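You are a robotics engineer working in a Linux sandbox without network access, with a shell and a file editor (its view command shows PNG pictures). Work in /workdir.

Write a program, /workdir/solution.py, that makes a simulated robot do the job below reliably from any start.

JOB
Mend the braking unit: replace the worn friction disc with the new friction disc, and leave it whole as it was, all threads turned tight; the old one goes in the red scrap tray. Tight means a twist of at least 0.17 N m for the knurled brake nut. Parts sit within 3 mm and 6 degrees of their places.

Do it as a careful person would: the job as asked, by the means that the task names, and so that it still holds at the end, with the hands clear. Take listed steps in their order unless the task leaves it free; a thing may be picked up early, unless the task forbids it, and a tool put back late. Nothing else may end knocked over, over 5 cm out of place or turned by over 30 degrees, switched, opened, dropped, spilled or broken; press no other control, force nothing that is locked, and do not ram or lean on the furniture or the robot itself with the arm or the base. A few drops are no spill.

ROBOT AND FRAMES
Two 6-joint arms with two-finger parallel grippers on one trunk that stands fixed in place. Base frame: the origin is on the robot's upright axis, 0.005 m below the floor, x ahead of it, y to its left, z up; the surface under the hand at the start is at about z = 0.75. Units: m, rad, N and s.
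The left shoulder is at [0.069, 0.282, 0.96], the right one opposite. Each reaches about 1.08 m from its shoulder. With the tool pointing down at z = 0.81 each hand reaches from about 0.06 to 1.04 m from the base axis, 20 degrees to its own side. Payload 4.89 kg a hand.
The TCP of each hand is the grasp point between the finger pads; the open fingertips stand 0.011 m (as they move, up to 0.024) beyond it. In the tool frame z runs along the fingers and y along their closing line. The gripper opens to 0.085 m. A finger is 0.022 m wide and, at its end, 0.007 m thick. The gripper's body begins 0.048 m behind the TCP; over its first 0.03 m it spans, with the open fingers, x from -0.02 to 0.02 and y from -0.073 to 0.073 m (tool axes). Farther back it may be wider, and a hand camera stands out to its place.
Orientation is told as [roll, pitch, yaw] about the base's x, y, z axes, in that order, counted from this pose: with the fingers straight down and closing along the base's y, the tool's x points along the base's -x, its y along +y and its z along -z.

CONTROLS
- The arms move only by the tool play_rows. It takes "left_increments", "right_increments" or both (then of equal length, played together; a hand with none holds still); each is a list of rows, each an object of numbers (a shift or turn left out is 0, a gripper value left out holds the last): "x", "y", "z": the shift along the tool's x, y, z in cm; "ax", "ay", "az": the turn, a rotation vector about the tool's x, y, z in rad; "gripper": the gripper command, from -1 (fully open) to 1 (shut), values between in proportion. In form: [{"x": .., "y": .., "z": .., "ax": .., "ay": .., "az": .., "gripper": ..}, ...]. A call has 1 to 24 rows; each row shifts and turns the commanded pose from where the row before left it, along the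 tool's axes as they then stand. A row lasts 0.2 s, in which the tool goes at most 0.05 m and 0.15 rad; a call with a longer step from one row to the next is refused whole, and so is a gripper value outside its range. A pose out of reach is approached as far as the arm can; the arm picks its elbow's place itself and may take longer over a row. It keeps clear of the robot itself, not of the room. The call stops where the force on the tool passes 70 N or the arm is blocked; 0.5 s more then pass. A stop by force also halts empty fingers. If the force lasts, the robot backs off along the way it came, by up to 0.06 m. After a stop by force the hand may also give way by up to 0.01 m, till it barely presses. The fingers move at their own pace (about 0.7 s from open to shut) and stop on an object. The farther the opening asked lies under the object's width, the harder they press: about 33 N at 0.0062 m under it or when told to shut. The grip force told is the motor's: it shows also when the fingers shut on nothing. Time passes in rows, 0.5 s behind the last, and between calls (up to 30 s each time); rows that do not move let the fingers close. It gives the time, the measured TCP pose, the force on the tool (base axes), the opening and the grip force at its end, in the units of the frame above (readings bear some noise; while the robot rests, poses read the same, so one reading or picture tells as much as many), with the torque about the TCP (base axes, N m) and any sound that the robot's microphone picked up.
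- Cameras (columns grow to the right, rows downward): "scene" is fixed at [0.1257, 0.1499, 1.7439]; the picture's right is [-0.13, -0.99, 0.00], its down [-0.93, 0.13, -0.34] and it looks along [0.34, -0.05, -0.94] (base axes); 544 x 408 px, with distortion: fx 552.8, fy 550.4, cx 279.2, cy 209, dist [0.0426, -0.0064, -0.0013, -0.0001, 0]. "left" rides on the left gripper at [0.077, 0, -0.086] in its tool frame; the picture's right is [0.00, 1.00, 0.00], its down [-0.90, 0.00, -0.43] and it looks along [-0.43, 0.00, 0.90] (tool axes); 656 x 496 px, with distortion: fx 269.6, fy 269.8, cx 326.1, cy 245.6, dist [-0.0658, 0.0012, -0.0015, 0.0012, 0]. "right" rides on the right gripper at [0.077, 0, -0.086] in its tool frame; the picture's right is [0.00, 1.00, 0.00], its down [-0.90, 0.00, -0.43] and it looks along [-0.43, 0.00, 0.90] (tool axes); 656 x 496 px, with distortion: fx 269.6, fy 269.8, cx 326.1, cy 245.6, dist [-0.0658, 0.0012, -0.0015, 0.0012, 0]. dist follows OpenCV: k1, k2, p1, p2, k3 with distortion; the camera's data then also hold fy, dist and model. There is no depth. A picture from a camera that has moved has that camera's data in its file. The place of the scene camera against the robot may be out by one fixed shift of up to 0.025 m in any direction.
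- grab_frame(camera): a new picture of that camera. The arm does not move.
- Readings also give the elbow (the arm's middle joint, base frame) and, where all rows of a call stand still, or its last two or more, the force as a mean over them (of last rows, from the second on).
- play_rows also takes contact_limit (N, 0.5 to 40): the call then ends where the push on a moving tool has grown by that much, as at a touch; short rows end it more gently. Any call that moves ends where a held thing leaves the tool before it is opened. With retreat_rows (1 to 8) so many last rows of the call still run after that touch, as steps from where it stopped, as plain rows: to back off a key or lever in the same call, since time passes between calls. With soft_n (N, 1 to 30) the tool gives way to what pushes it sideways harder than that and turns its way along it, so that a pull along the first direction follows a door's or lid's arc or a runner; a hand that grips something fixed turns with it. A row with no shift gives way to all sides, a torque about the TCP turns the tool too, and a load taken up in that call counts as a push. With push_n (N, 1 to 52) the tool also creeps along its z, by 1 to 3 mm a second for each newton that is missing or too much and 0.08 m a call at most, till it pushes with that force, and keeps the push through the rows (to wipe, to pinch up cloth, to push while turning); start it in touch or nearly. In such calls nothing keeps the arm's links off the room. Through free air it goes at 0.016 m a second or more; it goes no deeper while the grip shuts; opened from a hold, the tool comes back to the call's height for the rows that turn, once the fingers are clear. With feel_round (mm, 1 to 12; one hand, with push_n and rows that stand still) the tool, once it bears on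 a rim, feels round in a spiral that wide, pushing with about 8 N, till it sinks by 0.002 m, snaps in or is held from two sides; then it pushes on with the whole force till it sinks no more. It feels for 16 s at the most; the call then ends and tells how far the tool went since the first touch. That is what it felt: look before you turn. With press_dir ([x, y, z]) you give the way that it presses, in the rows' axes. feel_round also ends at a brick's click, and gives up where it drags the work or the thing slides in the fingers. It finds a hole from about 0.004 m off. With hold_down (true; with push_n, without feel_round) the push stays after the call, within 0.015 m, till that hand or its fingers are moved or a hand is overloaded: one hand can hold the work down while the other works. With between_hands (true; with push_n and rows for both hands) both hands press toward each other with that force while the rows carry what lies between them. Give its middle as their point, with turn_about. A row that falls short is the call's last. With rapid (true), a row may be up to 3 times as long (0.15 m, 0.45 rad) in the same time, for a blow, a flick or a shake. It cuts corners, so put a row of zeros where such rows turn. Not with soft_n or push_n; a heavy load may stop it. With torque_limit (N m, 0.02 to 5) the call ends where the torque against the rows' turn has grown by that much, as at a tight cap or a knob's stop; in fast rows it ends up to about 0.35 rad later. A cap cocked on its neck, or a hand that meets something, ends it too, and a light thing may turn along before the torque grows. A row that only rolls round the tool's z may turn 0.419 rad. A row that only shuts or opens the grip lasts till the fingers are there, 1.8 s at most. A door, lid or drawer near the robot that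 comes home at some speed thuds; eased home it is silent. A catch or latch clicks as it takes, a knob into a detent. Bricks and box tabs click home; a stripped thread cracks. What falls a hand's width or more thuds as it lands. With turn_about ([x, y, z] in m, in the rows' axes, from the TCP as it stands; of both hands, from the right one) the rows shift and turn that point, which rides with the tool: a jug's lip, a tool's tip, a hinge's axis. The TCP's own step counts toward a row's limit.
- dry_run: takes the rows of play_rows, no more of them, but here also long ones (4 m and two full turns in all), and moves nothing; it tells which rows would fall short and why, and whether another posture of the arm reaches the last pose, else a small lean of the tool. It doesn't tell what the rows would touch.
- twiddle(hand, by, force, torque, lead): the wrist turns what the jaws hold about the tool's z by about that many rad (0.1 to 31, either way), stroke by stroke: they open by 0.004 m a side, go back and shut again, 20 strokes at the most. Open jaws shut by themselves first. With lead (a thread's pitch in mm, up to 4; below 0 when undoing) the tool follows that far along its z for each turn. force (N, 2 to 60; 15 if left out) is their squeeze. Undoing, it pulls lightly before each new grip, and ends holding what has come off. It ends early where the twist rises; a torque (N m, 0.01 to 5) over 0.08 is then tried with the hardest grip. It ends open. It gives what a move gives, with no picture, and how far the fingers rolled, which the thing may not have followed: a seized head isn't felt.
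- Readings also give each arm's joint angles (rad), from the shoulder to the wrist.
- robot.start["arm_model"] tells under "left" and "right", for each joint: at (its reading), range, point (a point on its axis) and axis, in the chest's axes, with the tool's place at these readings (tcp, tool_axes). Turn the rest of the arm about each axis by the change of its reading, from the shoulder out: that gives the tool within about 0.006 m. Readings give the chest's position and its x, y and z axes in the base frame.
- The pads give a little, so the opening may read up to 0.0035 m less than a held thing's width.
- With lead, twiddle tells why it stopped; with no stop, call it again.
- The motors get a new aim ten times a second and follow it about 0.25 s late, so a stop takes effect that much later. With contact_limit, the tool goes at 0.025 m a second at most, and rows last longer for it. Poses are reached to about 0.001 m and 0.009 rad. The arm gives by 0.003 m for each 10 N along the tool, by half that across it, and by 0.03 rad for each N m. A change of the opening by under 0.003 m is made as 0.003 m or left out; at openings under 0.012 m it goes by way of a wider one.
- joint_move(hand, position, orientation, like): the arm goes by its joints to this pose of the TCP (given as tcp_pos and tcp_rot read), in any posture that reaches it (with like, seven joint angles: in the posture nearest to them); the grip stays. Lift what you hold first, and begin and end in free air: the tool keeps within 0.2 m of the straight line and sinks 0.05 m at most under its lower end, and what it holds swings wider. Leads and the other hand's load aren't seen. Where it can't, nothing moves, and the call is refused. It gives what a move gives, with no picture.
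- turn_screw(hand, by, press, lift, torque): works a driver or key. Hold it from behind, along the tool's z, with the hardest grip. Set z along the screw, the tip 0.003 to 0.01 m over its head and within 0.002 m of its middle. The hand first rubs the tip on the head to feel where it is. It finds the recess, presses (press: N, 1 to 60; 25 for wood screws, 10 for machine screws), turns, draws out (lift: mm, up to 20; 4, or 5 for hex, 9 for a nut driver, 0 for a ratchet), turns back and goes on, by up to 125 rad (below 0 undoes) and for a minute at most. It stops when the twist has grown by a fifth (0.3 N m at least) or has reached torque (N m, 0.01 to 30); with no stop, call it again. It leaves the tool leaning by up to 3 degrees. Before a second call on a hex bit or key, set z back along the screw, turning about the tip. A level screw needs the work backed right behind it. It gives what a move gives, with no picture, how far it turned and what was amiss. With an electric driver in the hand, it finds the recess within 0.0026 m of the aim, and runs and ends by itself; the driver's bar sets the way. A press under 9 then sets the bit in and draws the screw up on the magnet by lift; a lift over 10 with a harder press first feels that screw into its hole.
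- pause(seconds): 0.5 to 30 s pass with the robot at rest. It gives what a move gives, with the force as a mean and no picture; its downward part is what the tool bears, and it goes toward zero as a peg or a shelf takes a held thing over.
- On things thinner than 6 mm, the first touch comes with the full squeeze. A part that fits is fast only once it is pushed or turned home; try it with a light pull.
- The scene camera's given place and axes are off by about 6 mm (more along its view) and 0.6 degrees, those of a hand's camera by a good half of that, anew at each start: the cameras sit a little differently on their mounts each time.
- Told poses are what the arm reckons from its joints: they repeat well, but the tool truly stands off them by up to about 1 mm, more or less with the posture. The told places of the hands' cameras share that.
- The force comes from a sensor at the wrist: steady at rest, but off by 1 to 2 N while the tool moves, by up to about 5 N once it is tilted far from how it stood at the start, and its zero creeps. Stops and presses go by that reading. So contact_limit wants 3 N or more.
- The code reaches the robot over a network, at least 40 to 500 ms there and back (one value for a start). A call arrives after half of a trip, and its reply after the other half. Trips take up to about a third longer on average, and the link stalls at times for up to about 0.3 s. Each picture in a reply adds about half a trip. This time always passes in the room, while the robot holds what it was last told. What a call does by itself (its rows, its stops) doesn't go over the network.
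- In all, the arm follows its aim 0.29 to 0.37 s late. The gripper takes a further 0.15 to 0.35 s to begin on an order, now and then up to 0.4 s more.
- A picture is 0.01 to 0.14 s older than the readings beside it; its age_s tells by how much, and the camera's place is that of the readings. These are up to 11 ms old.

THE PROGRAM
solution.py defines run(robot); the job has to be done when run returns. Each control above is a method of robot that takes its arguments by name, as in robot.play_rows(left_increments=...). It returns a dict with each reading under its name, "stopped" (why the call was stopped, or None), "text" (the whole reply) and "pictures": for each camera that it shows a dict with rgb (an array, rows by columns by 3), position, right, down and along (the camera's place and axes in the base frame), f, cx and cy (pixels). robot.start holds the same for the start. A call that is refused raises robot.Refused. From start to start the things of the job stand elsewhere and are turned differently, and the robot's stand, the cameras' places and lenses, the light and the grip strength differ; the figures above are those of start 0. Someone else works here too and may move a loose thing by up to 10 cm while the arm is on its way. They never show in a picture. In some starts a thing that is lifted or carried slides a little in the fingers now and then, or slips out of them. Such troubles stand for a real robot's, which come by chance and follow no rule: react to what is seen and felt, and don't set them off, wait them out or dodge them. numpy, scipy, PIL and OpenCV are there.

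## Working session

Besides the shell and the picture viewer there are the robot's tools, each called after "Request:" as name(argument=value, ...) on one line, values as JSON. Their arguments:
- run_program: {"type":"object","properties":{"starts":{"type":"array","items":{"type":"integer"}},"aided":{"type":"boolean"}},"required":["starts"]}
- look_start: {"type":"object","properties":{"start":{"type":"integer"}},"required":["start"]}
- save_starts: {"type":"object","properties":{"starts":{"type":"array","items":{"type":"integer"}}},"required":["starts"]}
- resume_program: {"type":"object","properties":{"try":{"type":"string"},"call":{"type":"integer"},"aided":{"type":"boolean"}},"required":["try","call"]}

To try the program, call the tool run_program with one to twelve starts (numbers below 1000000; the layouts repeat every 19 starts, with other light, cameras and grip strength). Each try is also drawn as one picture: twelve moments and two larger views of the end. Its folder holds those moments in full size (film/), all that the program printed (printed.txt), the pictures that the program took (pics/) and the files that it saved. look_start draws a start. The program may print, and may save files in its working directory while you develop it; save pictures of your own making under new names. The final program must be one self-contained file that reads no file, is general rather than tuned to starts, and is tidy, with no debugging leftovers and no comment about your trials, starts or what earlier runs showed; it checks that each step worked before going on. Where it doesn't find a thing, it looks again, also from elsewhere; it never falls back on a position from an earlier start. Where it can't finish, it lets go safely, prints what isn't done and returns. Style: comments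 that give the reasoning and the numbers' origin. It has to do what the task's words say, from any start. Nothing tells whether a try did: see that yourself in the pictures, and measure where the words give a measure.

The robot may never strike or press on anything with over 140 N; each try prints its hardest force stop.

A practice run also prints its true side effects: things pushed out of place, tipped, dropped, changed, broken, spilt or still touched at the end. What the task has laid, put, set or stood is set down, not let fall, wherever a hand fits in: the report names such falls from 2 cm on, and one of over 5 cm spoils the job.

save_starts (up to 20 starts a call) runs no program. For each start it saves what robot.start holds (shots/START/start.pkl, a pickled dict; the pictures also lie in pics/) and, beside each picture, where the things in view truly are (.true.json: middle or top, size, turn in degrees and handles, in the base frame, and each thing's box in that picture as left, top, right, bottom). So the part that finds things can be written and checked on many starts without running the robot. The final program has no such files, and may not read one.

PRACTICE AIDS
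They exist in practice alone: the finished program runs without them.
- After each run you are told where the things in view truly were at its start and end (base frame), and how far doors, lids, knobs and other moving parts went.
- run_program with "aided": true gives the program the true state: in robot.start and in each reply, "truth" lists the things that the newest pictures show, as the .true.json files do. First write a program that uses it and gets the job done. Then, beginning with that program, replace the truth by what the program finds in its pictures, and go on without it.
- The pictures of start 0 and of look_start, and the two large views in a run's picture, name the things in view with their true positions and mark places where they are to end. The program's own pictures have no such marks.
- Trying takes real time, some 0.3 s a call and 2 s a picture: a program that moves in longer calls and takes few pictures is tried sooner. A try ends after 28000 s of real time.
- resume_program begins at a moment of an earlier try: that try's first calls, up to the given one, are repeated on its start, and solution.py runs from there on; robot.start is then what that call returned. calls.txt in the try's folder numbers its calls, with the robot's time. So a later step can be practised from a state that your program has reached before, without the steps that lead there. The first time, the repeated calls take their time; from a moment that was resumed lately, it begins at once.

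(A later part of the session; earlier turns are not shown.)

Request:
run_program(starts=[57,58,59,61,62,64,65,66,68,71,72,75], aided=true)

```text
start 57: the program ran to its end; ended at 1935 s after 790 calls; force stops 0; side effects: none; picture: runs/019_start57/film.png
truly, at the start (base frame, m): braking unit middle [0.454, 0.14, 0.785], turned -55.0 degrees; new friction disc middle [0.424, 0.449, 0.757], turned 122.0 degrees; red brake cover middle [0.454, 0.14, 0.829], turned -55.0 degrees; red scrap tray top [0.586, -0.144, 0.744], turned -82.0 degrees; brake leaflet middle [0.73, 0.137, 0.872], turned -82.0 degrees; spares board middle [0.483, 0.454, 0.744], turned -78.0 degrees; red scrap tray middle [0.586, -0.144, 0.752], turned -82.0 degrees
truly, at the end (base frame, m): braking unit middle [0.454, 0.14, 0.785], turned -55.0 degrees; red brake cover middle [0.454, 0.14, 0.829], turned -55.0 degrees; worn friction disc middle [0.587, -0.145, 0.754], turned -99.0 degrees; red scrap tray top [0.586, -0.144, 0.744], turned -82.0 degrees; brake leaflet middle [0.73, 0.137, 0.872], turned -82.0 degrees; red scrap tray middle [0.586, -0.144, 0.752], turned -82.0 degrees; spares board middle [0.483, 0.454, 0.744], turned -78.0 degrees
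[442 v32] HARNESS drop ('the pressure plate', False) hand from unit [-0.035 -0.139  0.153]
[442 v32] take the pressure plate off: the pressure plate has slipped out of the fingers
[573 v46] HARNESS drop ('the worn disc', False) hand from unit [ 0.042 -0.089  0.156]
[573 v46] put the worn disc in the scrap tray: the worn disc has slipped out of the fingers
[761 v67] HARNESS drop ('the new disc', True) hand from unit [ 0.003 -0.003  0.163]
[761 v67] fit the new disc: the new disc has slipped out of the fingers
[1232 v118] HARNESS drop ('the pressure plate', True) hand from unit [-0.008  0.003  0.154]
[1232 v118] fit the pressure plate: the pressure plate has slipped out of the fingers
[1469 v135] nut 1 is down and holds 0.21 N m
[1744 v157] nut 2 is down and holds 0.23 N m
[1867 v164] nut 3 is down and holds 0.21 N m
[1933 v173] the cover is home, pressed with 17 N
[1935 v173] Done: the new disc is in, the nuts are tight, the cover is on, the worn disc is in the tray.

start 58: the program ran to its end; ended at 1156 s after 480 calls; force stops 0; side effects: none; picture: runs/019_start58/film.png
truly, at the start (base frame, m): braking unit middle [0.401, 0.357, 0.798], turned -40.0 degrees; new friction disc middle [0.441, 0.567, 0.771], turned 0.0 degrees; red brake cover middle [0.401, 0.357, 0.842], turned -40.0 degrees; red scrap tray top [0.565, -0.04, 0.757], turned -60.0 degrees; spares board middle [0.467, 0.561, 0.757], turned -85.0 degrees; brake leaflet middle [0.7, 0.357, 0.886], turned -84.0 degrees; red scrap tray middle [0.565, -0.04, 0.765], turned -60.0 degrees
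truly, at the end (base frame, m): braking unit middle [0.401, 0.357, 0.798], turned -40.0 degrees; new friction disc middle [0.439, 0.496, 0.763], turned 83.0 degrees; pressure plate middle [0.309, 0.654, 0.762], turned 1.0 degrees; knurled brake nut middle [0.546, 0.267, 0.766], turned -143.0 degrees; knurled brake nut middle [0.341, 0.202, 0.766], turned -1.0 degrees; red brake cover middle [0.47, 0.147, 0.799], turned -63.0 degrees; worn friction disc middle [0.566, -0.04, 0.767], turned -143.0 degrees; red scrap tray top [0.565, -0.04, 0.757], turned -60.0 degrees; spares board middle [0.469, 0.568, 0.757], turned -86.0 degrees; brake leaflet middle [0.7, 0.357, 0.886], turned -84.0 degrees
[212 v23] HARNESS drop ('nut 1', False) hand from unit [0.023 0.029 0.156]
[212 v23] undo nut 1: nut 1 has slipped out of the fingers
[347 v28] HARNESS drop ('nut 2', False) hand from unit [-0.055 -0.088  0.155]
[347 v28] undo nut 2: nut 2 has slipped out of the fingers
[537 v36] HARNESS drop ('the pressure plate', False) hand from unit [-0.05   0.133  0.153]
[537 v36] take the pressure plate off: the pressure plate has slipped out of the fingers
[698 v50] HARNESS drop ('the worn disc', False) hand from unit [ 0.049 -0.118  0.156]
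[698 v50] put the worn disc in the scrap tray: the worn disc has slipped out of the fingers
[880 v71] HARNESS drop ('the new disc', True) hand from unit [0.    0.01  0.156]
[880 v71] fit the new disc: the new disc has slipped out of the fingers
[941 v79] fit the new disc: the fingers met something beside the new disc
[974 v84] fit the new disc: the fingers met something beside the new disc
[1010 v89] fit the new disc: the fingers met something beside the new disc
[1044 v94] fit the new disc: the fingers met something beside the new disc
[1076 v99] fit the new disc: the fingers met something beside the new disc
[1112 v104] fit the new disc: the fingers met something beside the new disc
[1147 v109] fit the new disc: the fingers met something beside the new disc
[1147 v109] Not done: fit the new disc; fit the pressure plate; fit and tighten nut 1; fit and tighten nut 2; fit and tighten nut 3; fit the cover; press the cover home; take the hand away

start 59: the program ran to its end; ended at 1839 s after 772 calls; force stops 0; side effects: hbrake scrap was pushed out of place; picture: runs/019_start59/film.png
truly, at the start (base frame, m): braking unit middle [0.666, 0.091, 0.792], turned -99.0 degrees; new friction disc middle [0.863, 0.327, 0.765], turned 60.0 degrees; red brake cover middle [0.666, 0.091, 0.836], turned -99.0 degrees; red scrap tray top [0.602, -0.14, 0.751], turned -113.0 degrees; red scrap tray middle [0.602, -0.14, 0.76], turned -113.0 degrees
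truly, at the end (base frame, m): braking unit middle [0.666, 0.091, 0.792], turned -99.0 degrees; red brake cover middle [0.666, 0.091, 0.836], turned -99.0 degrees; worn friction disc middle [0.599, -0.193, 0.761], turned 96.0 degrees; red scrap tray top [0.598, -0.192, 0.751], turned -93.0 degrees; brake leaflet middle [0.93, 0.002, 0.88], turned -127.0 degrees; red scrap tray middle [0.598, -0.192, 0.76], turned -93.0 degrees
[433 v32] HARNESS drop ('the pressure plate', False) hand from unit [-0.102 -0.108  0.153]
[433 v32] take the pressure plate off: the pressure plate has slipped out of the fingers
[680 v57] HARNESS drop ('the worn disc', False) hand from unit [-0.034 -0.142  0.156]
[680 v57] put the worn disc in the scrap tray: the worn disc has slipped out of the fingers
[833 v78] HARNESS drop ('the new disc', True) hand from unit [0.007 0.007 0.156]
[833 v78] fit the new disc: the new disc has slipped out of the fingers
[1279 v129] HARNESS drop ('the pressure plate', True) hand from unit [0.014 0.006 0.153]
[1279 v129] fit the pressure plate: the pressure plate has slipped out of the fingers
[1523 v150] nut 1 is down and holds 0.23 N m
[1645 v157] nut 2 is down and holds 0.24 N m
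[1770 v164] nut 3 is down and holds 0.21 N m
[1837 v173] the cover is home, pressed with 27 N
[1839 v173] Done: the new disc is in, the nuts are tight, the cover is on, the worn disc is in the tray.

start 61: the program ran to its end; ended at 1324 s after 548 calls; force stops 0; side effects: hbrake scrap was pushed out of place; picture: runs/019_start61/film.png
truly, at the start (base frame, m): braking unit middle [0.441, 0.107, 0.791], turned -166.0 degrees; new friction disc middle [0.568, 0.371, 0.762], turned 80.0 degrees; red brake cover middle [0.441, 0.107, 0.835], turned -166.0 degrees; red scrap tray top [0.541, -0.203, 0.75], turned -91.0 degrees; red scrap tray middle [0.541, -0.203, 0.759], turned -91.0 degrees; spares board middle [0.503, 0.336, 0.75], turned -91.0 degrees; brake leaflet middle [0.712, 0.014, 0.879], turned -88.0 degrees
truly, at the end (base frame, m): braking unit middle [0.441, 0.107, 0.791], turned -166.0 degrees; new friction disc middle [0.568, 0.371, 0.762], turned 80.0 degrees; pressure plate middle [0.727, 0.312, 0.755], turned -81.0 degrees; knurled brake nut middle [0.391, -0.052, 0.759], turned 103.0 degrees; knurled brake nut middle [0.659, 0.381, 0.759], turned 147.0 degrees; knurled brake nut middle [0.562, 0.224, 0.759], turned 139.0 degrees; red brake cover middle [0.597, 0.508, 0.792], turned -111.0 degrees; worn friction disc middle [0.483, -0.055, 0.756], turned 174.0 degrees; red scrap tray top [0.306, -0.394, 0.75], turned -36.0 degrees; brake leaflet middle [0.632, -0.21, 0.879], turned -83.0 degrees
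[446 v34] HARNESS drop ('the pressure plate', False) hand from unit [-0.074  0.109  0.153]
[446 v34] take the pressure plate off: the pressure plate has slipped out of the fingers
[650 v57] HARNESS drop ('the worn disc', False) hand from unit [-0.033 -0.123  0.156]
[650 v57] put the worn disc in the scrap tray: the worn disc has slipped out of the fingers
[782 v70] put the worn disc in the scrap tray: the place for the worn disc is not clear
[870 v81] put the worn disc in the scrap tray: the place for the worn disc is not clear
[954 v92] put the worn disc in the scrap tray: the place for the worn disc is not clear
[1040 v103] put the worn disc in the scrap tray: the place for the worn disc is not clear
[1125 v114] put the worn disc in the scrap tray: the place for the worn disc is not clear
[1209 v125] put the worn disc in the scrap tray: the place for the worn disc is not clear
[1295 v136] put the worn disc in the scrap tray: the place for the worn disc is not clear
[1295 v136] Not done: put the worn disc in the scrap tray; fit the new disc; fit the pressure plate; fit and tighten nut 1; fit and tighten nut 2; fit and tighten nut 3; fit the cover; press the cover home; take the hand away

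start 62: the program ran to its end; ended at 1723 s after 689 calls; force stops 0; side effects: none; picture: runs/019_start62/film.png
truly, at the start (base frame, m): braking unit middle [0.47, 0.04, 0.793], turned -88.0 degrees; new friction disc middle [0.582, 0.281, 0.766], turned 131.0 degrees; red brake cover middle [0.47, 0.04, 0.837], turned -88.0 degrees; red scrap tray top [0.537, -0.295, 0.752], turned -99.0 degrees; red scrap tray middle [0.537, -0.295, 0.76], turned -99.0 degrees; spares board middle [0.603, 0.317, 0.752], turned -119.0 degrees; brake leaflet middle [0.745, -0.118, 0.881], turned -100.0 degrees
truly, at the end (base frame, m): 
[437 v32] HARNESS drop ('the pressure plate', False) hand from unit [0.097 0.076 0.153]
[437 v32] take the pressure plate off: the pressure plate has slipped out of the fingers
[794 v66] HARNESS drop ('the worn disc', False) hand from unit [ 0.024 -0.125  0.155]
[794 v66] put the worn disc in the scrap tray: the worn disc has slipped out of the fingers
[989 v87] HARNESS drop ('the new disc', True) hand from unit [0.004 0.008 0.155]
[989 v87] fit the new disc: the new disc has slipped out of the fingers
[1121 v102] fit the pressure plate: the pressure plate has slipped out of the fingers
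[1198 v110] HARNESS drop ('the pressure plate', True) hand from unit [ 0.017 -0.024  0.153]
[1198 v110] fit the pressure plate: the pressure plate has slipped out of the fingers
[1405 v127] nut 1 is down and holds 0.21 N m
[1531 v134] nut 2 is down and holds 0.25 N m
[1658 v141] nut 3 is down and holds 0.23 N m
[1721 v150] the cover is home, pressed with 18 N
[1723 v150] Done: the new disc is in, the nuts are tight, the cover is on, the worn disc is in the tray.

start 64: the program ran to its end; ended at 3077 s after 930 calls; force stops 0; side effects: hbrake nut2 on the floor; picture: runs/019_start64/film.png
truly, at the start (base frame, m): braking unit middle [0.47, 0.11, 0.796], turned -124.0 degrees; new friction disc middle [0.53, 0.404, 0.768], turned 25.0 degrees; red brake cover middle [0.47, 0.11, 0.84], turned -124.0 degrees; red scrap tray top [0.532, -0.15, 0.755], turned -89.0 degrees; red scrap tray middle [0.532, -0.15, 0.763], turned -89.0 degrees; spares board middle [0.519, 0.462, 0.755], turned -76.0 degrees; brake leaflet middle [0.723, 0.16, 0.883], turned -96.0 degrees
truly, at the end (base frame, m): braking unit middle [0.47, 0.11, 0.796], turned -124.0 degrees; new friction disc middle [0.53, 0.404, 0.768], turned 25.0 degrees; pressure plate middle [0.47, 0.11, 0.835], turned -124.0 degrees; knurled brake nut middle [0.539, 0.261, 0.764], turned -179.0 degrees; knurled brake nut middle [0.368, -0.019, 0.764], turned 139.0 degrees; red brake cover middle [0.394, 0.316, 0.797], turned -99.0 degrees; worn friction disc middle [0.47, 0.11, 0.827], turned -124.0 degrees; red scrap tray top [0.532, -0.15, 0.755], turned -89.0 degrees; red scrap tray middle [0.532, -0.15, 0.763], turned -89.0 degrees
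[400 v29] HARNESS drop ('nut 3', False) hand from unit [0.038 0.125 0.155]
[400 v29] undo nut 3: nut 3 has slipped out of the fingers
[736 v69] undo nut 3: nut 3 is not to be seen
[1170 v124] undo nut 3: nut 3 is not to be seen
[1446 v164] undo nut 3: nut 3 is not to be seen
[1823 v210] undo nut 3: nut 3 is not to be seen
[2201 v256] undo nut 3: nut 3 is not to be seen
[2675 v311] undo nut 3: nut 3 is not to be seen
[3072 v358] undo nut 3: nut 3 has been moved
[3072 v358] Not done: undo nut 3; take the pressure plate off; put the worn disc in the scrap tray; fit the new disc; fit the pressure plate; fit and tighten nut 1; fit and tighten nut 2; fit and tighten nut 3; fit the cover; press the cover home; take the hand away

start 65: the program ran to its end; ended at 985 s after 433 calls; force stops 0; side effects: hbrake plate on the floor; picture: runs/019_start65/film.png
truly, at the start (base frame, m): braking unit middle [0.898, 0.172, 0.791], turned 165.0 degrees; new friction disc middle [1.108, 0.232, 0.764], turned -2.0 degrees; red brake cover middle [0.898, 0.172, 0.835], turned 165.0 degrees; red scrap tray top [0.737, -0.184, 0.75], turned -140.0 degrees; red scrap tray middle [0.737, -0.184, 0.758], turned -140.0 degrees
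truly, at the end (base frame, m): braking unit middle [0.898, 0.172, 0.791], turned 165.0 degrees; new friction disc middle [1.108, 0.232, 0.764], turned -2.0 degrees; pressure plate middle [0.621, 0.207, 0.01], turned -113.0 degrees; knurled brake nut middle [0.624, -0.074, 0.759], turned -141.0 degrees; knurled brake nut middle [0.584, -0.123, 0.759], turned 62.0 degrees; knurled brake nut middle [0.6, -0.014, 0.759], turned -76.0 degrees; red brake cover middle [0.735, 0.022, 0.792], turned 152.0 degrees; worn friction disc middle [0.898, 0.172, 0.822], turned 165.0 degrees; red scrap tray top [0.737, -0.184, 0.75], turned -140.0 degrees
[221 v24] HARNESS drop ('nut 1', False) hand from unit [-0.178 -0.17   0.155]
[221 v24] undo nut 1: nut 1 has slipped out of the fingers
[563 v49] HARNESS drop ('nut 3', False) hand from unit [-0.104 -0.035  0.155]
[563 v49] undo nut 3: nut 3 has slipped out of the fingers
[642 v58] take the pressure plate off: there is no room to set the pressure plate down
[658 v62] take the pressure plate off: there is no room to set the pressure plate down
[666 v63] HARNESS drop ('the pressure plate', False) hand from unit [-0.106 -0.101  0.32 ]
[666 v63] take the pressure plate off: the pressure plate has slipped out of the fingers
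[794 v75] take the pressure plate off: there is no room to set the pressure plate down
[815 v79] take the pressure plate off: there is no room to set the pressure plate down
[829 v83] take the pressure plate off: there is no room to set the pressure plate down
[842 v87] take the pressure plate off: there is no room to set the pressure plate down
[856 v91] take the pressure plate off: there is no room to set the pressure plate down
[856 v91] Not done: take the pressure plate off; put the worn disc in the scrap tray; fit the new disc; fit the pressure plate; fit and tighten nut 1; fit and tighten nut 2; fit and tighten nut 3; fit the cover; press the cover home; take the hand away
[870 v95] let go: there is no room to set the pressure plate down
[883 v99] let go: there is no room to set the pressure plate down
[897 v103] let go: there is no room to set the pressure plate down
[910 v107] let go: there is no room to set the pressure plate down
[924 v111] let go: there is no room to set the pressure plate down
[937 v115] let go: there is no room to set the pressure plate down
[950 v119] let go: there is no room to set the pressure plate down
[964 v123] let go: there is no room to set the pressure plate down

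start 66: the program ran to its end; ended at 1647 s after 654 calls; force stops 0; side effects: none; picture: runs/019_start66/film.png
truly, at the start (base frame, m): braking unit middle [0.719, 0.079, 0.788], turned -129.0 degrees; new friction disc middle [0.75, 0.492, 0.761], turned 56.0 degrees; red brake cover middle [0.719, 0.079, 0.832], turned -129.0 degrees; red scrap tray top [0.908, -0.102, 0.747], turned -69.0 degrees; spares board middle [0.765, 0.458, 0.747], turned -112.0 degrees
truly, at the end (base frame, m): braking unit middle [0.719, 0.079, 0.788], turned -129.0 degrees; red brake cover middle [0.719, 0.079, 0.832], turned -130.0 degrees; worn friction disc middle [0.908, -0.102, 0.757], turned -113.0 degrees; red scrap tray top [0.908, -0.102, 0.747], turned -69.0 degrees; brake leaflet middle [1.009, 0.235, 0.876], turned -83.0 degrees; red scrap tray middle [0.908, -0.102, 0.756], turned -69.0 degrees
[328 v26] HARNESS drop ('nut 2', False) hand from unit [0.005 0.037 0.156]
[328 v26] undo nut 2: nut 2 has slipped out of the fingers
[508 v34] HARNESS drop ('the pressure plate', False) hand from unit [-0.033  0.118  0.153]
[508 v34] take the pressure plate off: the pressure plate has slipped out of the fingers
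[748 v58] HARNESS drop ('the new disc', True) hand from unit [0.002 0.01  0.155]
[748 v58] fit the new disc: the new disc has slipped out of the fingers
[880 v73] HARNESS drop ('the pressure plate', True) hand from unit [ 0.005 -0.005  0.15 ]
[880 v73] fit the pressure plate: the pressure plate has slipped out of the fingers
[1202 v99] nut 1 is down and holds 0.22 N m
[1331 v106] nut 2 is down and holds 0.21 N m
[1464 v113] nut 3 is down and holds 0.23 N m
[1497 v118] fit the cover: the cover has slipped out of the fingers
[1552 v123] fit the cover: the cover has slipped out of the fingers
[1645 v132] the cover is home, pressed with 33 N
[1647 v132] Done: the new disc is in, the nuts are tight, the cover is on, the worn disc is in the tray.

start 68: the program ran to its end; ended at 2672 s after 781 calls; force stops 0; side effects: hbrake nut2 on the floor; picture: runs/019_start68/film.png
truly, at the start (base frame, m): braking unit middle [0.673, 0.13, 0.785], turned -139.0 degrees; new friction disc middle [0.788, 0.408, 0.758], turned -119.0 degrees; red brake cover middle [0.673, 0.13, 0.829], turned -139.0 degrees; red scrap tray top [0.794, -0.17, 0.744], turned -74.0 degrees; spares board middle [0.798, 0.443, 0.744], turned -100.0 degrees; brake leaflet middle [1.021, 0.18, 0.872], turned -97.0 degrees; red scrap tray middle [0.794, -0.17, 0.752], turned -74.0 degrees
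truly, at the end (base frame, m): braking unit middle [0.673, 0.13, 0.785], turned -139.0 degrees; new friction disc middle [0.788, 0.408, 0.758], turned -119.0 degrees; pressure plate middle [0.673, 0.13, 0.824], turned -139.0 degrees; knurled brake nut middle [0.844, 0.085, 0.753], turned 148.0 degrees; knurled brake nut middle [0.754, 0.285, 0.753], turned 158.0 degrees; red brake cover middle [0.619, -0.084, 0.786], turned -155.0 degrees; worn friction disc middle [0.673, 0.13, 0.816], turned -139.0 degrees; red scrap tray top [0.794, -0.17, 0.744], turned -74.0 degrees; red scrap tray middle [0.794, -0.17, 0.752], turned -74.0 degrees
[414 v29] HARNESS drop ('nut 3', False) hand from unit [-0.016  0.079  0.156]
[414 v29] undo nut 3: nut 3 has slipped out of the fingers
[518 v38] undo nut 3: nut 3 has slipped out of the fingers
[878 v78] undo nut 3: nut 3 is not to be seen
[1219 v121] undo nut 3: nut 3 is not to be seen
[1574 v167] undo nut 3: nut 3 is not to be seen
[1937 v210] undo nut 3: nut 3 is not to be seen
[2351 v259] undo nut 3: nut 3 is not to be seen
[2664 v296] undo nut 3: nut 3 is not to be seen
[2664 v296] Not done: undo nut 3; take the pressure plate off; put the worn disc in the scrap tray; fit the new disc; fit the pressure plate; fit and tighten nut 1; fit and tighten nut 2; fit and tighten nut 3; fit the cover; press the cover home; take the hand away

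start 71: the program ran to its end; ended at 2804 s after 1090 calls; force stops 0; side effects: none; picture: runs/019_start71/film.png
truly, at the start (base frame, m): braking unit middle [0.633, 0.184, 0.796], turned -135.0 degrees; new friction disc middle [0.628, 0.355, 0.769], turned 126.0 degrees; red brake cover middle [0.633, 0.184, 0.84], turned -135.0 degrees; red scrap tray top [0.719, -0.223, 0.755], turned -108.0 degrees; red scrap tray middle [0.719, -0.223, 0.764], turned -108.0 degrees; spares board middle [0.624, 0.391, 0.755], turned -75.0 degrees; brake leaflet middle [0.885, 0.108, 0.884], turned -86.0 degrees
truly, at the end (base frame, m): braking unit middle [0.633, 0.184, 0.796], turned -135.0 degrees; red brake cover middle [0.633, 0.184, 0.84], turned -135.0 degrees; worn friction disc middle [0.716, -0.225, 0.765], turned -98.0 degrees; red scrap tray top [0.716, -0.224, 0.755], turned -107.0 degrees; spares board middle [0.624, 0.392, 0.755], turned -76.0 degrees; brake leaflet middle [0.874, -0.052, 0.884], turned -80.0 degrees
[404 v31] undo nut 3: nut 3 has slipped out of the fingers
[544 v43] HARNESS drop ('the pressure plate', False) hand from unit [-0.106  0.077  0.153]
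[544 v43] take the pressure plate off: the pressure plate has slipped out of the fingers
[781 v65] HARNESS drop ('the worn disc', False) hand from unit [ 0.01  -0.097  0.157]
[781 v65] put the worn disc in the scrap tray: the worn disc has slipped out of the fingers
[954 v86] HARNESS drop ('the new disc', True) hand from unit [-0.001 -0.     0.155]
[954 v86] fit the new disc: the new disc has slipped out of the fingers
[1384 v124] fit the new disc: the new disc has slipped out of the fingers
[1494 v139] HARNESS drop ('the pressure plate', True) hand from unit [0.021 0.015 0.152]
[1494 v139] fit the pressure plate: the pressure plate has slipped out of the fingers
[1818 v172] HARNESS drop ('nut 1', True) hand from unit [ 0.03  -0.017  0.155]
[1818 v172] fit and tighten nut 1: nut 1 has slipped out of the fingers
[2259 v206] nut 1 is down and holds 0.23 N m
[2384 v213] nut 2 is down and holds 0.23 N m
[2441 v219] fit and tighten nut 3: nut 3 has slipped out of the fingers
[2736 v241] nut 3 is down and holds 0.24 N m
[2802 v250] the cover is home, pressed with 29 N
[2804 v250] Done: the new disc is in, the nuts are tight, the cover is on, the worn disc is in the tray.

start 72: the program ran to its end; ended at 1580 s after 638 calls; force stops 0; side effects: none; picture: runs/019_start72/film.png
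truly, at the start (base frame, m): braking unit middle [0.643, 0.119, 0.796], turned -126.0 degrees; new friction disc middle [0.845, 0.34, 0.769], turned 127.0 degrees; red brake cover middle [0.643, 0.119, 0.84], turned -126.0 degrees; red scrap tray top [0.674, -0.156, 0.755], turned -109.0 degrees; red scrap tray middle [0.674, -0.156, 0.764], turned -109.0 degrees
truly, at the end (base frame, m): braking unit middle [0.642, 0.119, 0.796], turned -126.0 degrees; red brake cover middle [0.642, 0.119, 0.84], turned -126.0 degrees; worn friction disc middle [0.674, -0.158, 0.765], turned 146.0 degrees; red scrap tray top [0.673, -0.158, 0.755], turned -110.0 degrees; brake leaflet middle [0.966, 0.054, 0.884], turned -125.0 degrees; red scrap tray middle [0.673, -0.158, 0.764], turned -110.0 degrees
[457 v32] HARNESS drop ('the pressure plate', False) hand from unit [0.05  0.111 0.153]
[457 v32] take the pressure plate off: the pressure plate has slipped out of the fingers
[625 v46] HARNESS drop ('the worn disc', False) hand from unit [ 0.018 -0.152  0.155]
[625 v46] put the worn disc in the scrap tray: the worn disc has slipped out of the fingers
[788 v67] HARNESS drop ('the new disc', True) hand from unit [-0.001  0.     0.163]
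[788 v67] fit the new disc: the new disc has slipped out of the fingers
[916 v82] HARNESS drop ('the pressure plate', True) hand from unit [-0.002  0.006  0.153]
[916 v82] fit the pressure plate: the pressure plate has slipped out of the fingers
[1181 v99] nut 1 is down and holds 0.23 N m
[1312 v106] nut 2 is down and holds 0.21 N m
[1346 v111] fit and tighten nut 3: nut 3 has slipped out of the fingers
[1508 v121] nut 3 is down and holds 0.22 N m
[1578 v130] the cover is home, pressed with 16 N
[1580 v130] Done: the new disc is in, the nuts are tight, the cover is on, the worn disc is in the tray.

start 75: the program ran to its end; ended at 2696 s after 1013 calls; force stops 0; side effects: none; picture: runs/019_start75/film.png
truly, at the start (base frame, m): braking unit middle [0.885, 0.162, 0.788], turned -120.0 degrees; new friction disc middle [1.066, 0.261, 0.761], turned 124.0 degrees; red brake cover middle [0.885, 0.162, 0.832], turned -120.0 degrees; red scrap tray top [0.615, -0.197, 0.747], turned -145.0 degrees; red scrap tray middle [0.615, -0.197, 0.756], turned -145.0 degrees; brake leaflet middle [0.942, -0.172, 0.876], turned -142.0 degrees
truly, at the end (base frame, m): 
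[446 v29] HARNESS drop ('nut 3', False) hand from unit [-0.206 -0.091  0.157]
[446 v29] undo nut 3: nut 3 has slipped out of the fingers
[602 v44] HARNESS drop ('the pressure plate', False) hand from unit [-0.136 -0.072  0.153]
[602 v44] take the pressure plate off: the pressure plate has slipped out of the fingers
[794 v61] HARNESS drop ('the worn disc', False) hand from unit [-0.093 -0.122  0.157]
[794 v61] put the worn disc in the scrap tray: the worn disc has slipped out of the fingers
[1070 v91] HARNESS drop ('the new disc', True) hand from unit [-0.01  -0.005  0.155]
[1070 v91] fit the new disc: the new disc has slipped out of the fingers
[1155 v99] fit the new disc: the new disc has slipped out of the fingers
[1289 v114] HARNESS drop ('the pressure plate', True) hand from unit [-0.005  0.004  0.153]
[1289 v114] fit the pressure plate: the pressure plate has slipped out of the fingers
[1547 v131] nut 1 is down and holds 0.21 N m
[1682 v138] nut 2 is down and holds 0.21 N m
[1834 v156] fit and tighten nut 3: nut 3 has slipped out of the fingers
[2042 v179] fit and tighten nut 3: nut 3 has slipped out of the fingers
[2203 v196] fit and tighten nut 3: nut 3 has slipped out of the fingers
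[2615 v233] nut 3 is down and holds 0.22 N m
[2694 v242] the cover is home, pressed with 22 N
[2696 v242] Done: the new disc is in, the nuts are tight, the cover is on, the worn disc is in the tray.
```

```bash
cd /workdir; ls; ls dev tmp; wc -l dev/*.py; cat build.sh; ls runs 2>/dev/null | tail -30
```

```text
__pycache__
build.sh
dev
dev_bak15
dev_bak17
pics
runs
shots
solution.py
start0
tmp
dev:
core.py
cov.py
debug.py
drops.py
e1.py
e2.py
e3.py
e4.py
e5.py
e6.py
e7.py
lib0.py
nocov.py
old
p0_head.py
p1_shapes.py
p1b_kinds.py
p2_vision.py
p3_arm.py
p4_find.py
p5_handle.py
p6_job.py
x1.py

tmp:
a.png
b.png
cal.py
e.py
lg.sh
m.png
m.py
m2.py
m3.py
meas.py
mont.py
off.py
rect.py
sc0.png
sc1.png
slides.py
sub.py
t1.py
t10.py
t11.py
t12.py
t13.py
t14.py
t15.py
t16.py
t17.py
t18.py
t19.py
t2.py
t20.py
t21.py
t22.py
t23.py
t24.py
t3.py
t4.py
t5.py
t6.py
t7.py
t8.py
t9.py
vis.py
  1731 dev/core.py
     4 dev/cov.py
    57 dev/debug.py
    41 dev/drops.py
    31 dev/e1.py
    25 dev/e2.py
    33 dev/e3.py
    61 dev/e4.py
    41 dev/e5.py
    44 dev/e6.py
    30 dev/e7.py
    51 dev/lib0.py
     2 dev/nocov.py
    74 dev/p0_head.py
   104 dev/p1_shapes.py
   139 dev/p1b_kinds.py
   296 dev/p2_vision.py
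   188 dev/p3_arm.py
   319 dev/p4_find.py
   296 dev/p5_handle.py
   315 dev/p6_job.py
    31 dev/x1.py
  3913 total
#!/bin/bash
cd /workdir
cat dev/p0_head.py dev/p1_shapes.py dev/p1b_kinds.py dev/p2_vision.py dev/p3_arm.py dev/p4_find.py dev/p5_handle.py dev/p6_job.py > dev/core.py
cp dev/core.py solution.py
for f in "$@"; do cat dev/$f.py >> solution.py; done
python3 -m py_compile solution.py
017_start106
017_start107
017_start108
017_start109
017_start113
017_start115
018_start57
018_start59
018_start60
018_start61
018_start63
018_start65
018_start66
018_start68
018_start69
018_start70
018_start71
018_start72
019_start57
019_start58
019_start59
019_start61
019_start62
019_start64
019_start65
019_start66
019_start68
019_start71
019_start72
019_start75
```

```bash
cd /workdir; cat dev/p0_head.py dev/p1_shapes.py dev/p1b_kinds.py
```

```text
"""Mend the braking unit: swap the worn friction disc for the new one.

The leaflet gives the stack, bottom to top: hex shaft and three studs, friction disc, pressure
plate, three knurled nuts, red cover.  The left hand takes it apart from the top, parks the parts
on bare table, sets the worn disc in the scrap tray and builds the stack up again.

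Everything is located by fitting the known outlines of the parts to edges in the hand camera's
pictures, afresh before each grasp and each placing, since things may be moved and may slip.
Poses are 4 x 4 matrices.  A part's frame lies in the middle of its foot, with z up its axis.
"""
from collections import namedtuple
from functools import cache, partial
from itertools import chain, product

import cv2
import numpy as np
from scipy.spatial.transform import Rotation

UP = np.array([0.0, 0.0, 1.0])


# ---------------------------------------------------------------------------------------- poses

def pose(position=(0, 0, 0), turn=(0, 0, 0)):
    """The pose with this position and rotation vector."""
    result = np.eye(4)
    result[:3, :3] = Rotation.from_rotvec(np.array(turn, float)).as_matrix()
    result[:3, 3] = position
    return result


def upright(position, yaw=0.0):
    return pose(position, (0, 0, yaw))


def raised(frame, height):
    return pose((0, 0, height)) @ frame


def apply(frame, points):
    return np.asarray(points, float) @ frame[:3, :3].T + frame[:3, 3]


def relative(frame, other):
    """The pose `other` as seen from `frame`."""
    return np.linalg.solve(frame, other)


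def turn_of(frame):
    return Rotation.from_matrix(frame[:3, :3]).as_rotvec()


def tilt_of(frame):
    return float(np.arccos(np.clip(frame[2, 2], -1, 1)))


def yaw_of(frame):
    """The turn about the frame's own z that is left when its tilt is taken out."""
    return float(np.arctan2(frame[1, 0] - frame[0, 1], frame[0, 0] + frame[1, 1]))


def tipping(frame, tilt):
    """The least turn that gives the frame's z this tilt."""
    way = np.arctan2(frame[1, 2], frame[0, 2])
    return (tilt - tilt_of(frame)) * np.array([-np.sin(way), np.cos(way), 0])


def wrap(angle, period=2 * np.pi):
    return (angle + period / 2) % period - period / 2


def flat_distance(frame, other):
    return float(np.linalg.norm(frame[:2, 3] - other[:2, 3]))


# ---------------------------------------------------------------------------------------- shapes
# Sizes (m) are the parts' own, measured with the jaws and in calibrated pictures.

# How the colour inside an outline differs from the colour outside it, as RGB weights.
ANY = (0, 0, 0)
DARKER = (-0.58, -0.58, -0.58)
GREENER = (0, 1, 0)
BLUER = (0, 0, 1)
REDDER = (0.82, -0.41, -0.41)
YELLOWER = (0.55, 0.25, -0.8)


def ring(radius, z, tint=ANY, at=(0, 0), count=48, facing=1):
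    """Samples of a circle, one a row: point, outward normal, tint, facing.

    `facing` is 1 for the rim of a top face, -1 for that of an underside, and 0 on a smooth flank.
    """
    angles = (np.arange(count) + 0.5) * 2 * np.pi / count
    normals = np.c_[np.cos(angles), np.sin(angles), np.zeros(count)]
    return np.c_[normals * radius + (*at, z), normals, np.tile((*tint, facing), (count, 1))]


def flank(radius, foot, top, tint=ANY, count=5):
    """Samples all over a cylinder's side; those on its skyline serve as outline."""
    heights = foot + (np.arange(count) + 0.5) * (top - foot) / count
    return np.vstack([ring(radius, z, tint, facing=0) for z in heights])


def polygon(corners, z, tint=ANY, spacing=0.004):
    """Samples of a counter-clockwise polygon, keeping off the corners, which pictures blur."""
    corners = np.array(corners, float)
    rows = []
    for a, b in zip(corners, np.roll(corners, -1, axis=0)):
        length = np.linalg.norm(b - a)
        along = (b - a) / length
        for s in np.linspace(0.0014, length - 0.0014, max(3, round(length / spacing))):
            rows.append([*(a + along * s), z, along[1], -along[0], 0, *tint, 1])
    return np.array(rows)


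def rectangle(half_x, half_y, y=0.0):
    return [(half_x, y - half_y), (half_x, y + half_y), (-half_x, y + half_y), (-half_x, y - half_y)]


def on_circle(radius, count):
    """Points spaced evenly round a circle, the first on the y axis."""
    angles = np.pi / 2 + np.arange(count) * 2 * np.pi / count
    return radius * np.c_[np.cos(angles), np.sin(angles)]


def distances(points, solids, frame):
    """How far points lie outside of solids that stand in a frame.

    A solid is a cylinder (x, y, radius, foot, top); two half widths more make it a rounded box.
    """
    points = apply(np.linalg.inv(frame), points)
    result = np.inf
    for x, y, radius, foot, top, *half in solids:
        outside = np.abs(points[:, :2] - (x, y)) - (half or 0)
        beside = np.linalg.norm(np.maximum(outside, 0), axis=1) + np.minimum(outside.max(1), 0) - radius
        over = np.maximum(foot - points[:, 2], points[:, 2] - top)
        result = np.minimum(result, np.where(np.minimum(beside, over) > 0, np.hypot(beside, over),
                                             np.maximum(beside, over)))
    return result


class Shape:
    """Outlines to look for, and the cylinders (x, y, radius, foot, top) that can hide them."""

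    def __init__(self, outlines, solids):
        self.points, self.normals, self.tints, self.facing = np.hsplit(np.vstack(outlines), (3, 6, 9))
        self.tangents = np.where(self.facing, np.cross(UP, self.normals), UP)
        self.solids = solids

    def outline(self, eye):
        """The samples that show as edges to an eye in the shape's frame, and their ways outward."""
        rays = eye - self.points
        rays /= np.linalg.norm(rays, axis=1, keepdims=True)
        skyline = np.abs((rays * self.normals).sum(1)) < np.pi / 48 * np.hypot(rays[:, 0], rays[:, 1])
        end_on = np.abs((rays * self.tangents).sum(1)) > 0.93
        index = np.flatnonzero((skyline | (self.facing[:, 0] != 0)) & ~end_on)
        index = index[~self.hides(self.points[index], eye)]
        turned_away = (self.facing != 0) & (self.facing * rays[:, 2:] < 0.1)
        outward = np.where(turned_away, self.facing * UP, self.normals)
        if abs(rays[:, 2].mean()) < 0.6:
            # Faces seen at a glancing angle mirror the room; only the silhouette is sure to show.
            index = index[~self.hides((self.points + 0.001 * outward - 0.05 * rays)[index], eye)]
        return index, outward[index]

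    def hides(self, points, eye):
        """Which points are hidden from the eye by this shape; both in the shape's frame."""
        rays = eye - points
        rise = np.where(np.abs(rays[:, 2]) < 1e-9, 1e-9, rays[:, 2])
        hidden = np.zeros(len(points), bool)
        for x, y, radius, foot, top, *_ in self.solids:
            a, b = (foot - points[:, 2]) / rise, (top - points[:, 2]) / rise
            enter, leave = np.maximum(np.minimum(a, b), 0), np.maximum(a, b)
            start = points[:, :2] - (x, y)
            nearest = -(start * rays[:, :2]).sum(1) / ((rays[:, :2] ** 2).sum(1) + 1e-12)
            nearest = np.clip(nearest, enter, leave)[:, None]
            miss = np.linalg.norm(start + nearest * rays[:, :2], axis=1)
            hidden |= (leave > 1e-4) & (miss < radius - 0.0002)
        return hidden


def ramp(values, low, high):
    return np.clip((values - low) / (high - low), 0, 1)


def shares(colours):
    """Red, green and blue as shares of their sum, which light and shade leave alone."""
    return colours / (colours.sum(-1, keepdims=True) + 15)


# How likely a colour is to be a thing's.  The limits are wide, since the colours shift from start
# to start; colours only propose and veto, and outlines decide.

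def red(colours):
    r, g, b = np.moveaxis(shares(colours), -1, 0)
    return ramp(r - np.maximum(g, b), 0.06, 0.14) * ramp(g - b, 0.16, 0.1)


def golden(colours):
    r, g, b = np.moveaxis(shares(colours), -1, 0)
    return ramp(np.minimum(r, g) - b, 0.01, 0.07)


def grey(colours):
    r, g, b = np.moveaxis(shares(colours), -1, 0)
    return ramp(r - b, 0.14, 0.08)


# A line along which the jaws can take a part: across its axis, or off that through a wall.
Grip = namedtuple("Grip", "width height slope offset", defaults=(0, 0))


class Kind:
    """What a thing looks like, and how it can be held.

    rounds, marks: outlines that do not, and that do, show its turn; period: the turn after which
    it looks the same; colour, radius, middle: colour, size and height of its bulk; grips: the
    best first; rests: the tilts at which it stays put; hollows: what is cut out of its solids.
    """

    def __init__(self, rounds, marks, solids, period, colour, radius, middle, grips=(), rests=(0,), hollows=()):
        self.rounds = Shape(rounds, solids) if rounds else None
        self.shape = Shape(rounds + marks, solids)
        self.height = max(solid[4] for solid in solids)
        self.period, self.colour, self.radius, self.middle = period, colour, radius, middle * UP
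        self.grips, self.rests, self.hollows = grips, rests, hollows

    def gaps(self, points, frame):
        """How far points lie from the material of such a thing in this pose."""
        return np.maximum(distances(points, self.shape.solids, frame), -distances(points, self.hollows, frame))

    def extent(self, frame):
        """The heights of the lowest and the highest point of such a thing in this pose."""
        heights = [apply(frame, (x, y, z))[2] + side * radius * np.sin(tilt_of(frame))
                   for x, y, radius, *ends in self.shape.solids for z in ends[:2] for side in (-1, 1)]
        return min(heights), max(heights)


STUDS = on_circle(0.037, 3)
HEXAGON = on_circle(0.0083, 6)      # the shaft's corners point at the studs

# Heights over the table at which each part's foot sits in the unit.
COVER_SEAT, DISC_SEAT, PLATE_SEAT, NUT_SEAT = 0.043, 0.066, 0.075, 0.081
STUD_TOP = 0.090
NUT_WIDTH = 0.020
THREAD, PITCH = 0.006, 0.001        # a nut runs six turns, and then stands on the stud's point
TRAY_FLOOR = 0.004
STANDS, LIES, HEADSTAND = 0.0, np.pi / 2, np.pi
ON_KNOB = 2.68          # upside down, the cover rests on its knob and its shoulder

COVER_TOP = [ring(0.0523, 0.0705, REDDER, count=72),
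             *[polygon(rectangle(0.025, 0.0045, y), 0.0722, GREENER) for y in (-0.03, 0.03)]]
COVER = Kind([COVER_TOP[0], flank(0.0525, 0, 0.07, REDDER, 12), ring(0.0523, 0.0005, REDDER, facing=-1),
              flank(0.0133, 0.073, 0.091, DARKER, 14), ring(0.0128, 0.072, DARKER, count=24, facing=-1)],
             COVER_TOP[1:],
             [(0, 0, 0.0523, 0.0005, 0.0705), (0, 0, 0.0128, 0.07, 0.092)],
             np.pi, red, 0.0525, 0.05, [Grip(0.026, 0.0825), Grip(0.0025, 0.005, offset=0.0512)],
             (STANDS, LIES, ON_KNOB), [(0, 0, 0.05, -1, 0.068)])
NUT = Kind([ring(0.0097, 0.0254, count=32), ring(0.0032, 0.026, DARKER, count=20),
            flank(0.0096, 0.014, 0.026, YELLOWER), ring(0.0096, 0.0145, count=20, facing=-1),
            flank(0.0065, 0, 0.014, YELLOWER, 7), ring(0.0064, 0, count=24, facing=-1),
            ring(0.0032, 0, DARKER, count=20, facing=-1)], [],
           [(0, 0, 0.0065, 0, 0.015), (0, 0, 0.0096, 0.0145, 0.0254), (0, 0, 0.003, 0.02, 0.026)],
           None, golden, 0.011, 0.015, [Grip(NUT_WIDTH, 0.02), Grip(0.026, 0.013, LIES), Grip(0.013, 0.004)],
           (STANDS, LIES, HEADSTAND))
PLATE = Kind([ring(0.0429, 0.006), ring(0.0154, 0.018, count=36), ring(0.0206, 0.018, count=24),
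              ring(0.021, 0.006, count=24, facing=-1), ring(0.0429, 0, facing=-1), ring(0.0154, 0, facing=-1)],
             [ring(0.0036, z, at=stud, count=12, facing=way) for stud in STUDS for z, way in ((0.006, 1), (0, -1))],
             [(0, 0, 0.043, 0, 0.006), (0, 0, 0.0206, 0.006, 0.018)],
             2 * np.pi / 3, grey, 0.043, 0.006, [Grip(0.042, 0.012), Grip(0.031, 0.003, offset=0.0275)],
             (STANDS, HEADSTAND), [(0, 0, 0.0154, -1, 1)])
TRAY = Kind([], [polygon(rectangle(0.07, 0.06), 0.025, REDDER, 0.006)], [(0, 0, 0, 0, 0.025, (0.07, 0.06))],
            np.pi, red, 0.068, 0.02, hollows=[(0, 0, 0, TRAY_FLOOR, 1, (0.067, 0.057))])


def disc_kind(colour, lining, hub):
    return Kind([ring(0.0289, 0.009, lining), ring(0.0289, 0.0005, lining, facing=-1),
                 ring(0.0141, 0.02, hub, count=36), flank(0.014, 0.009, 0.02, hub),
                 ring(0.0077, 0, count=24, facing=-1)],
                [polygon(HEXAGON, 0.02, DARKER, 0.0014)],
                [(0, 0, 0.029, 0.0005, 0.009), (0, 0, 0.014, 0.009, 0.02)],
                np.pi / 3, colour, 0.029, 0.008, [Grip(0.028, 0.0145), Grip(0.058, 0.0045)],
                (STANDS, LIES, HEADSTAND))


NEW_DISC = disc_kind(golden, YELLOWER, BLUER)
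WORN_DISC = disc_kind(grey, ANY, ANY)


# What is fixed to the unit, for the hand to keep off: base, flange, body, armature, shaft, studs.
UNIT_SOLIDS = [(0, 0, 0.005, 0, 0.016, (0.07, 0.06)), (0, 0, 0.02, 0, COVER_SEAT, (0.035, 0.035)),
               (0, 0, 0.0486, 0, 0.06), (0, 0, 0.0425, 0, DISC_SEAT), (0, 0, 0.008, 0, 0.086),
               *[(*stud, 0.0045, 0, STUD_TOP) for stud in STUDS]]


def unit_kind(disc, plate, nuts):
    """The open unit, with or without disc and plate, and with nuts on the studs listed."""
    flange = [(x * np.cos(a) - y * np.sin(a), x * np.sin(a) + y * np.cos(a))
              for a in np.arange(4) * np.pi / 2 for x, y in ((0.0552, -0.041), (0.0552, 0.041))]
    rounds = [ring(0.0486, 0.0593, YELLOWER)]
    marks = [polygon(flange, 0.0415, DARKER, 0.009)]
    marks += [ring(0.0038, 0.0158, DARKER, bolt, 12) for bolt in rectangle(0.0657, 0.0557)]
    solids = [(0, 0, 0.055, 0.012, 0.041), (0, 0, 0.0486, 0.041, 0.0593), (0, 0, 0.0425, 0.06, 0.066)]
    if plate:
        rounds += [ring(0.043, NUT_SEAT), ring(0.0155, PLATE_SEAT + PLATE.height, DARKER)]
        solids += [(0, 0, 0.043, PLATE_SEAT, NUT_SEAT), (0, 0, 0.021, NUT_SEAT, 0.086)]
    else:
        rounds += [ring(0.0425, DISC_SEAT, BLUER)]
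        solids += [(*stud, 0.0045, DISC_SEAT, STUD_TOP) for stud in STUDS]
    if disc:
        marks += [polygon(HEXAGON, DISC_SEAT + NEW_DISC.height, DARKER, 0.0014)]
    else:
        marks += [ring(0.0032, 0.0844, count=24)]   # the bright end of the shaft
    for stud in STUDS[sorted(nuts)]:
        marks += [ring(0.0033, NUT_SEAT + NUT.height, DARKER, stud, 24)]
        solids += [(*stud, 0.01, NUT_SEAT, NUT_SEAT + NUT.height)]
    return Kind(rounds, marks, solids, np.pi, grey, 0.043, NUT_SEAT if plate else DISC_SEAT)
```

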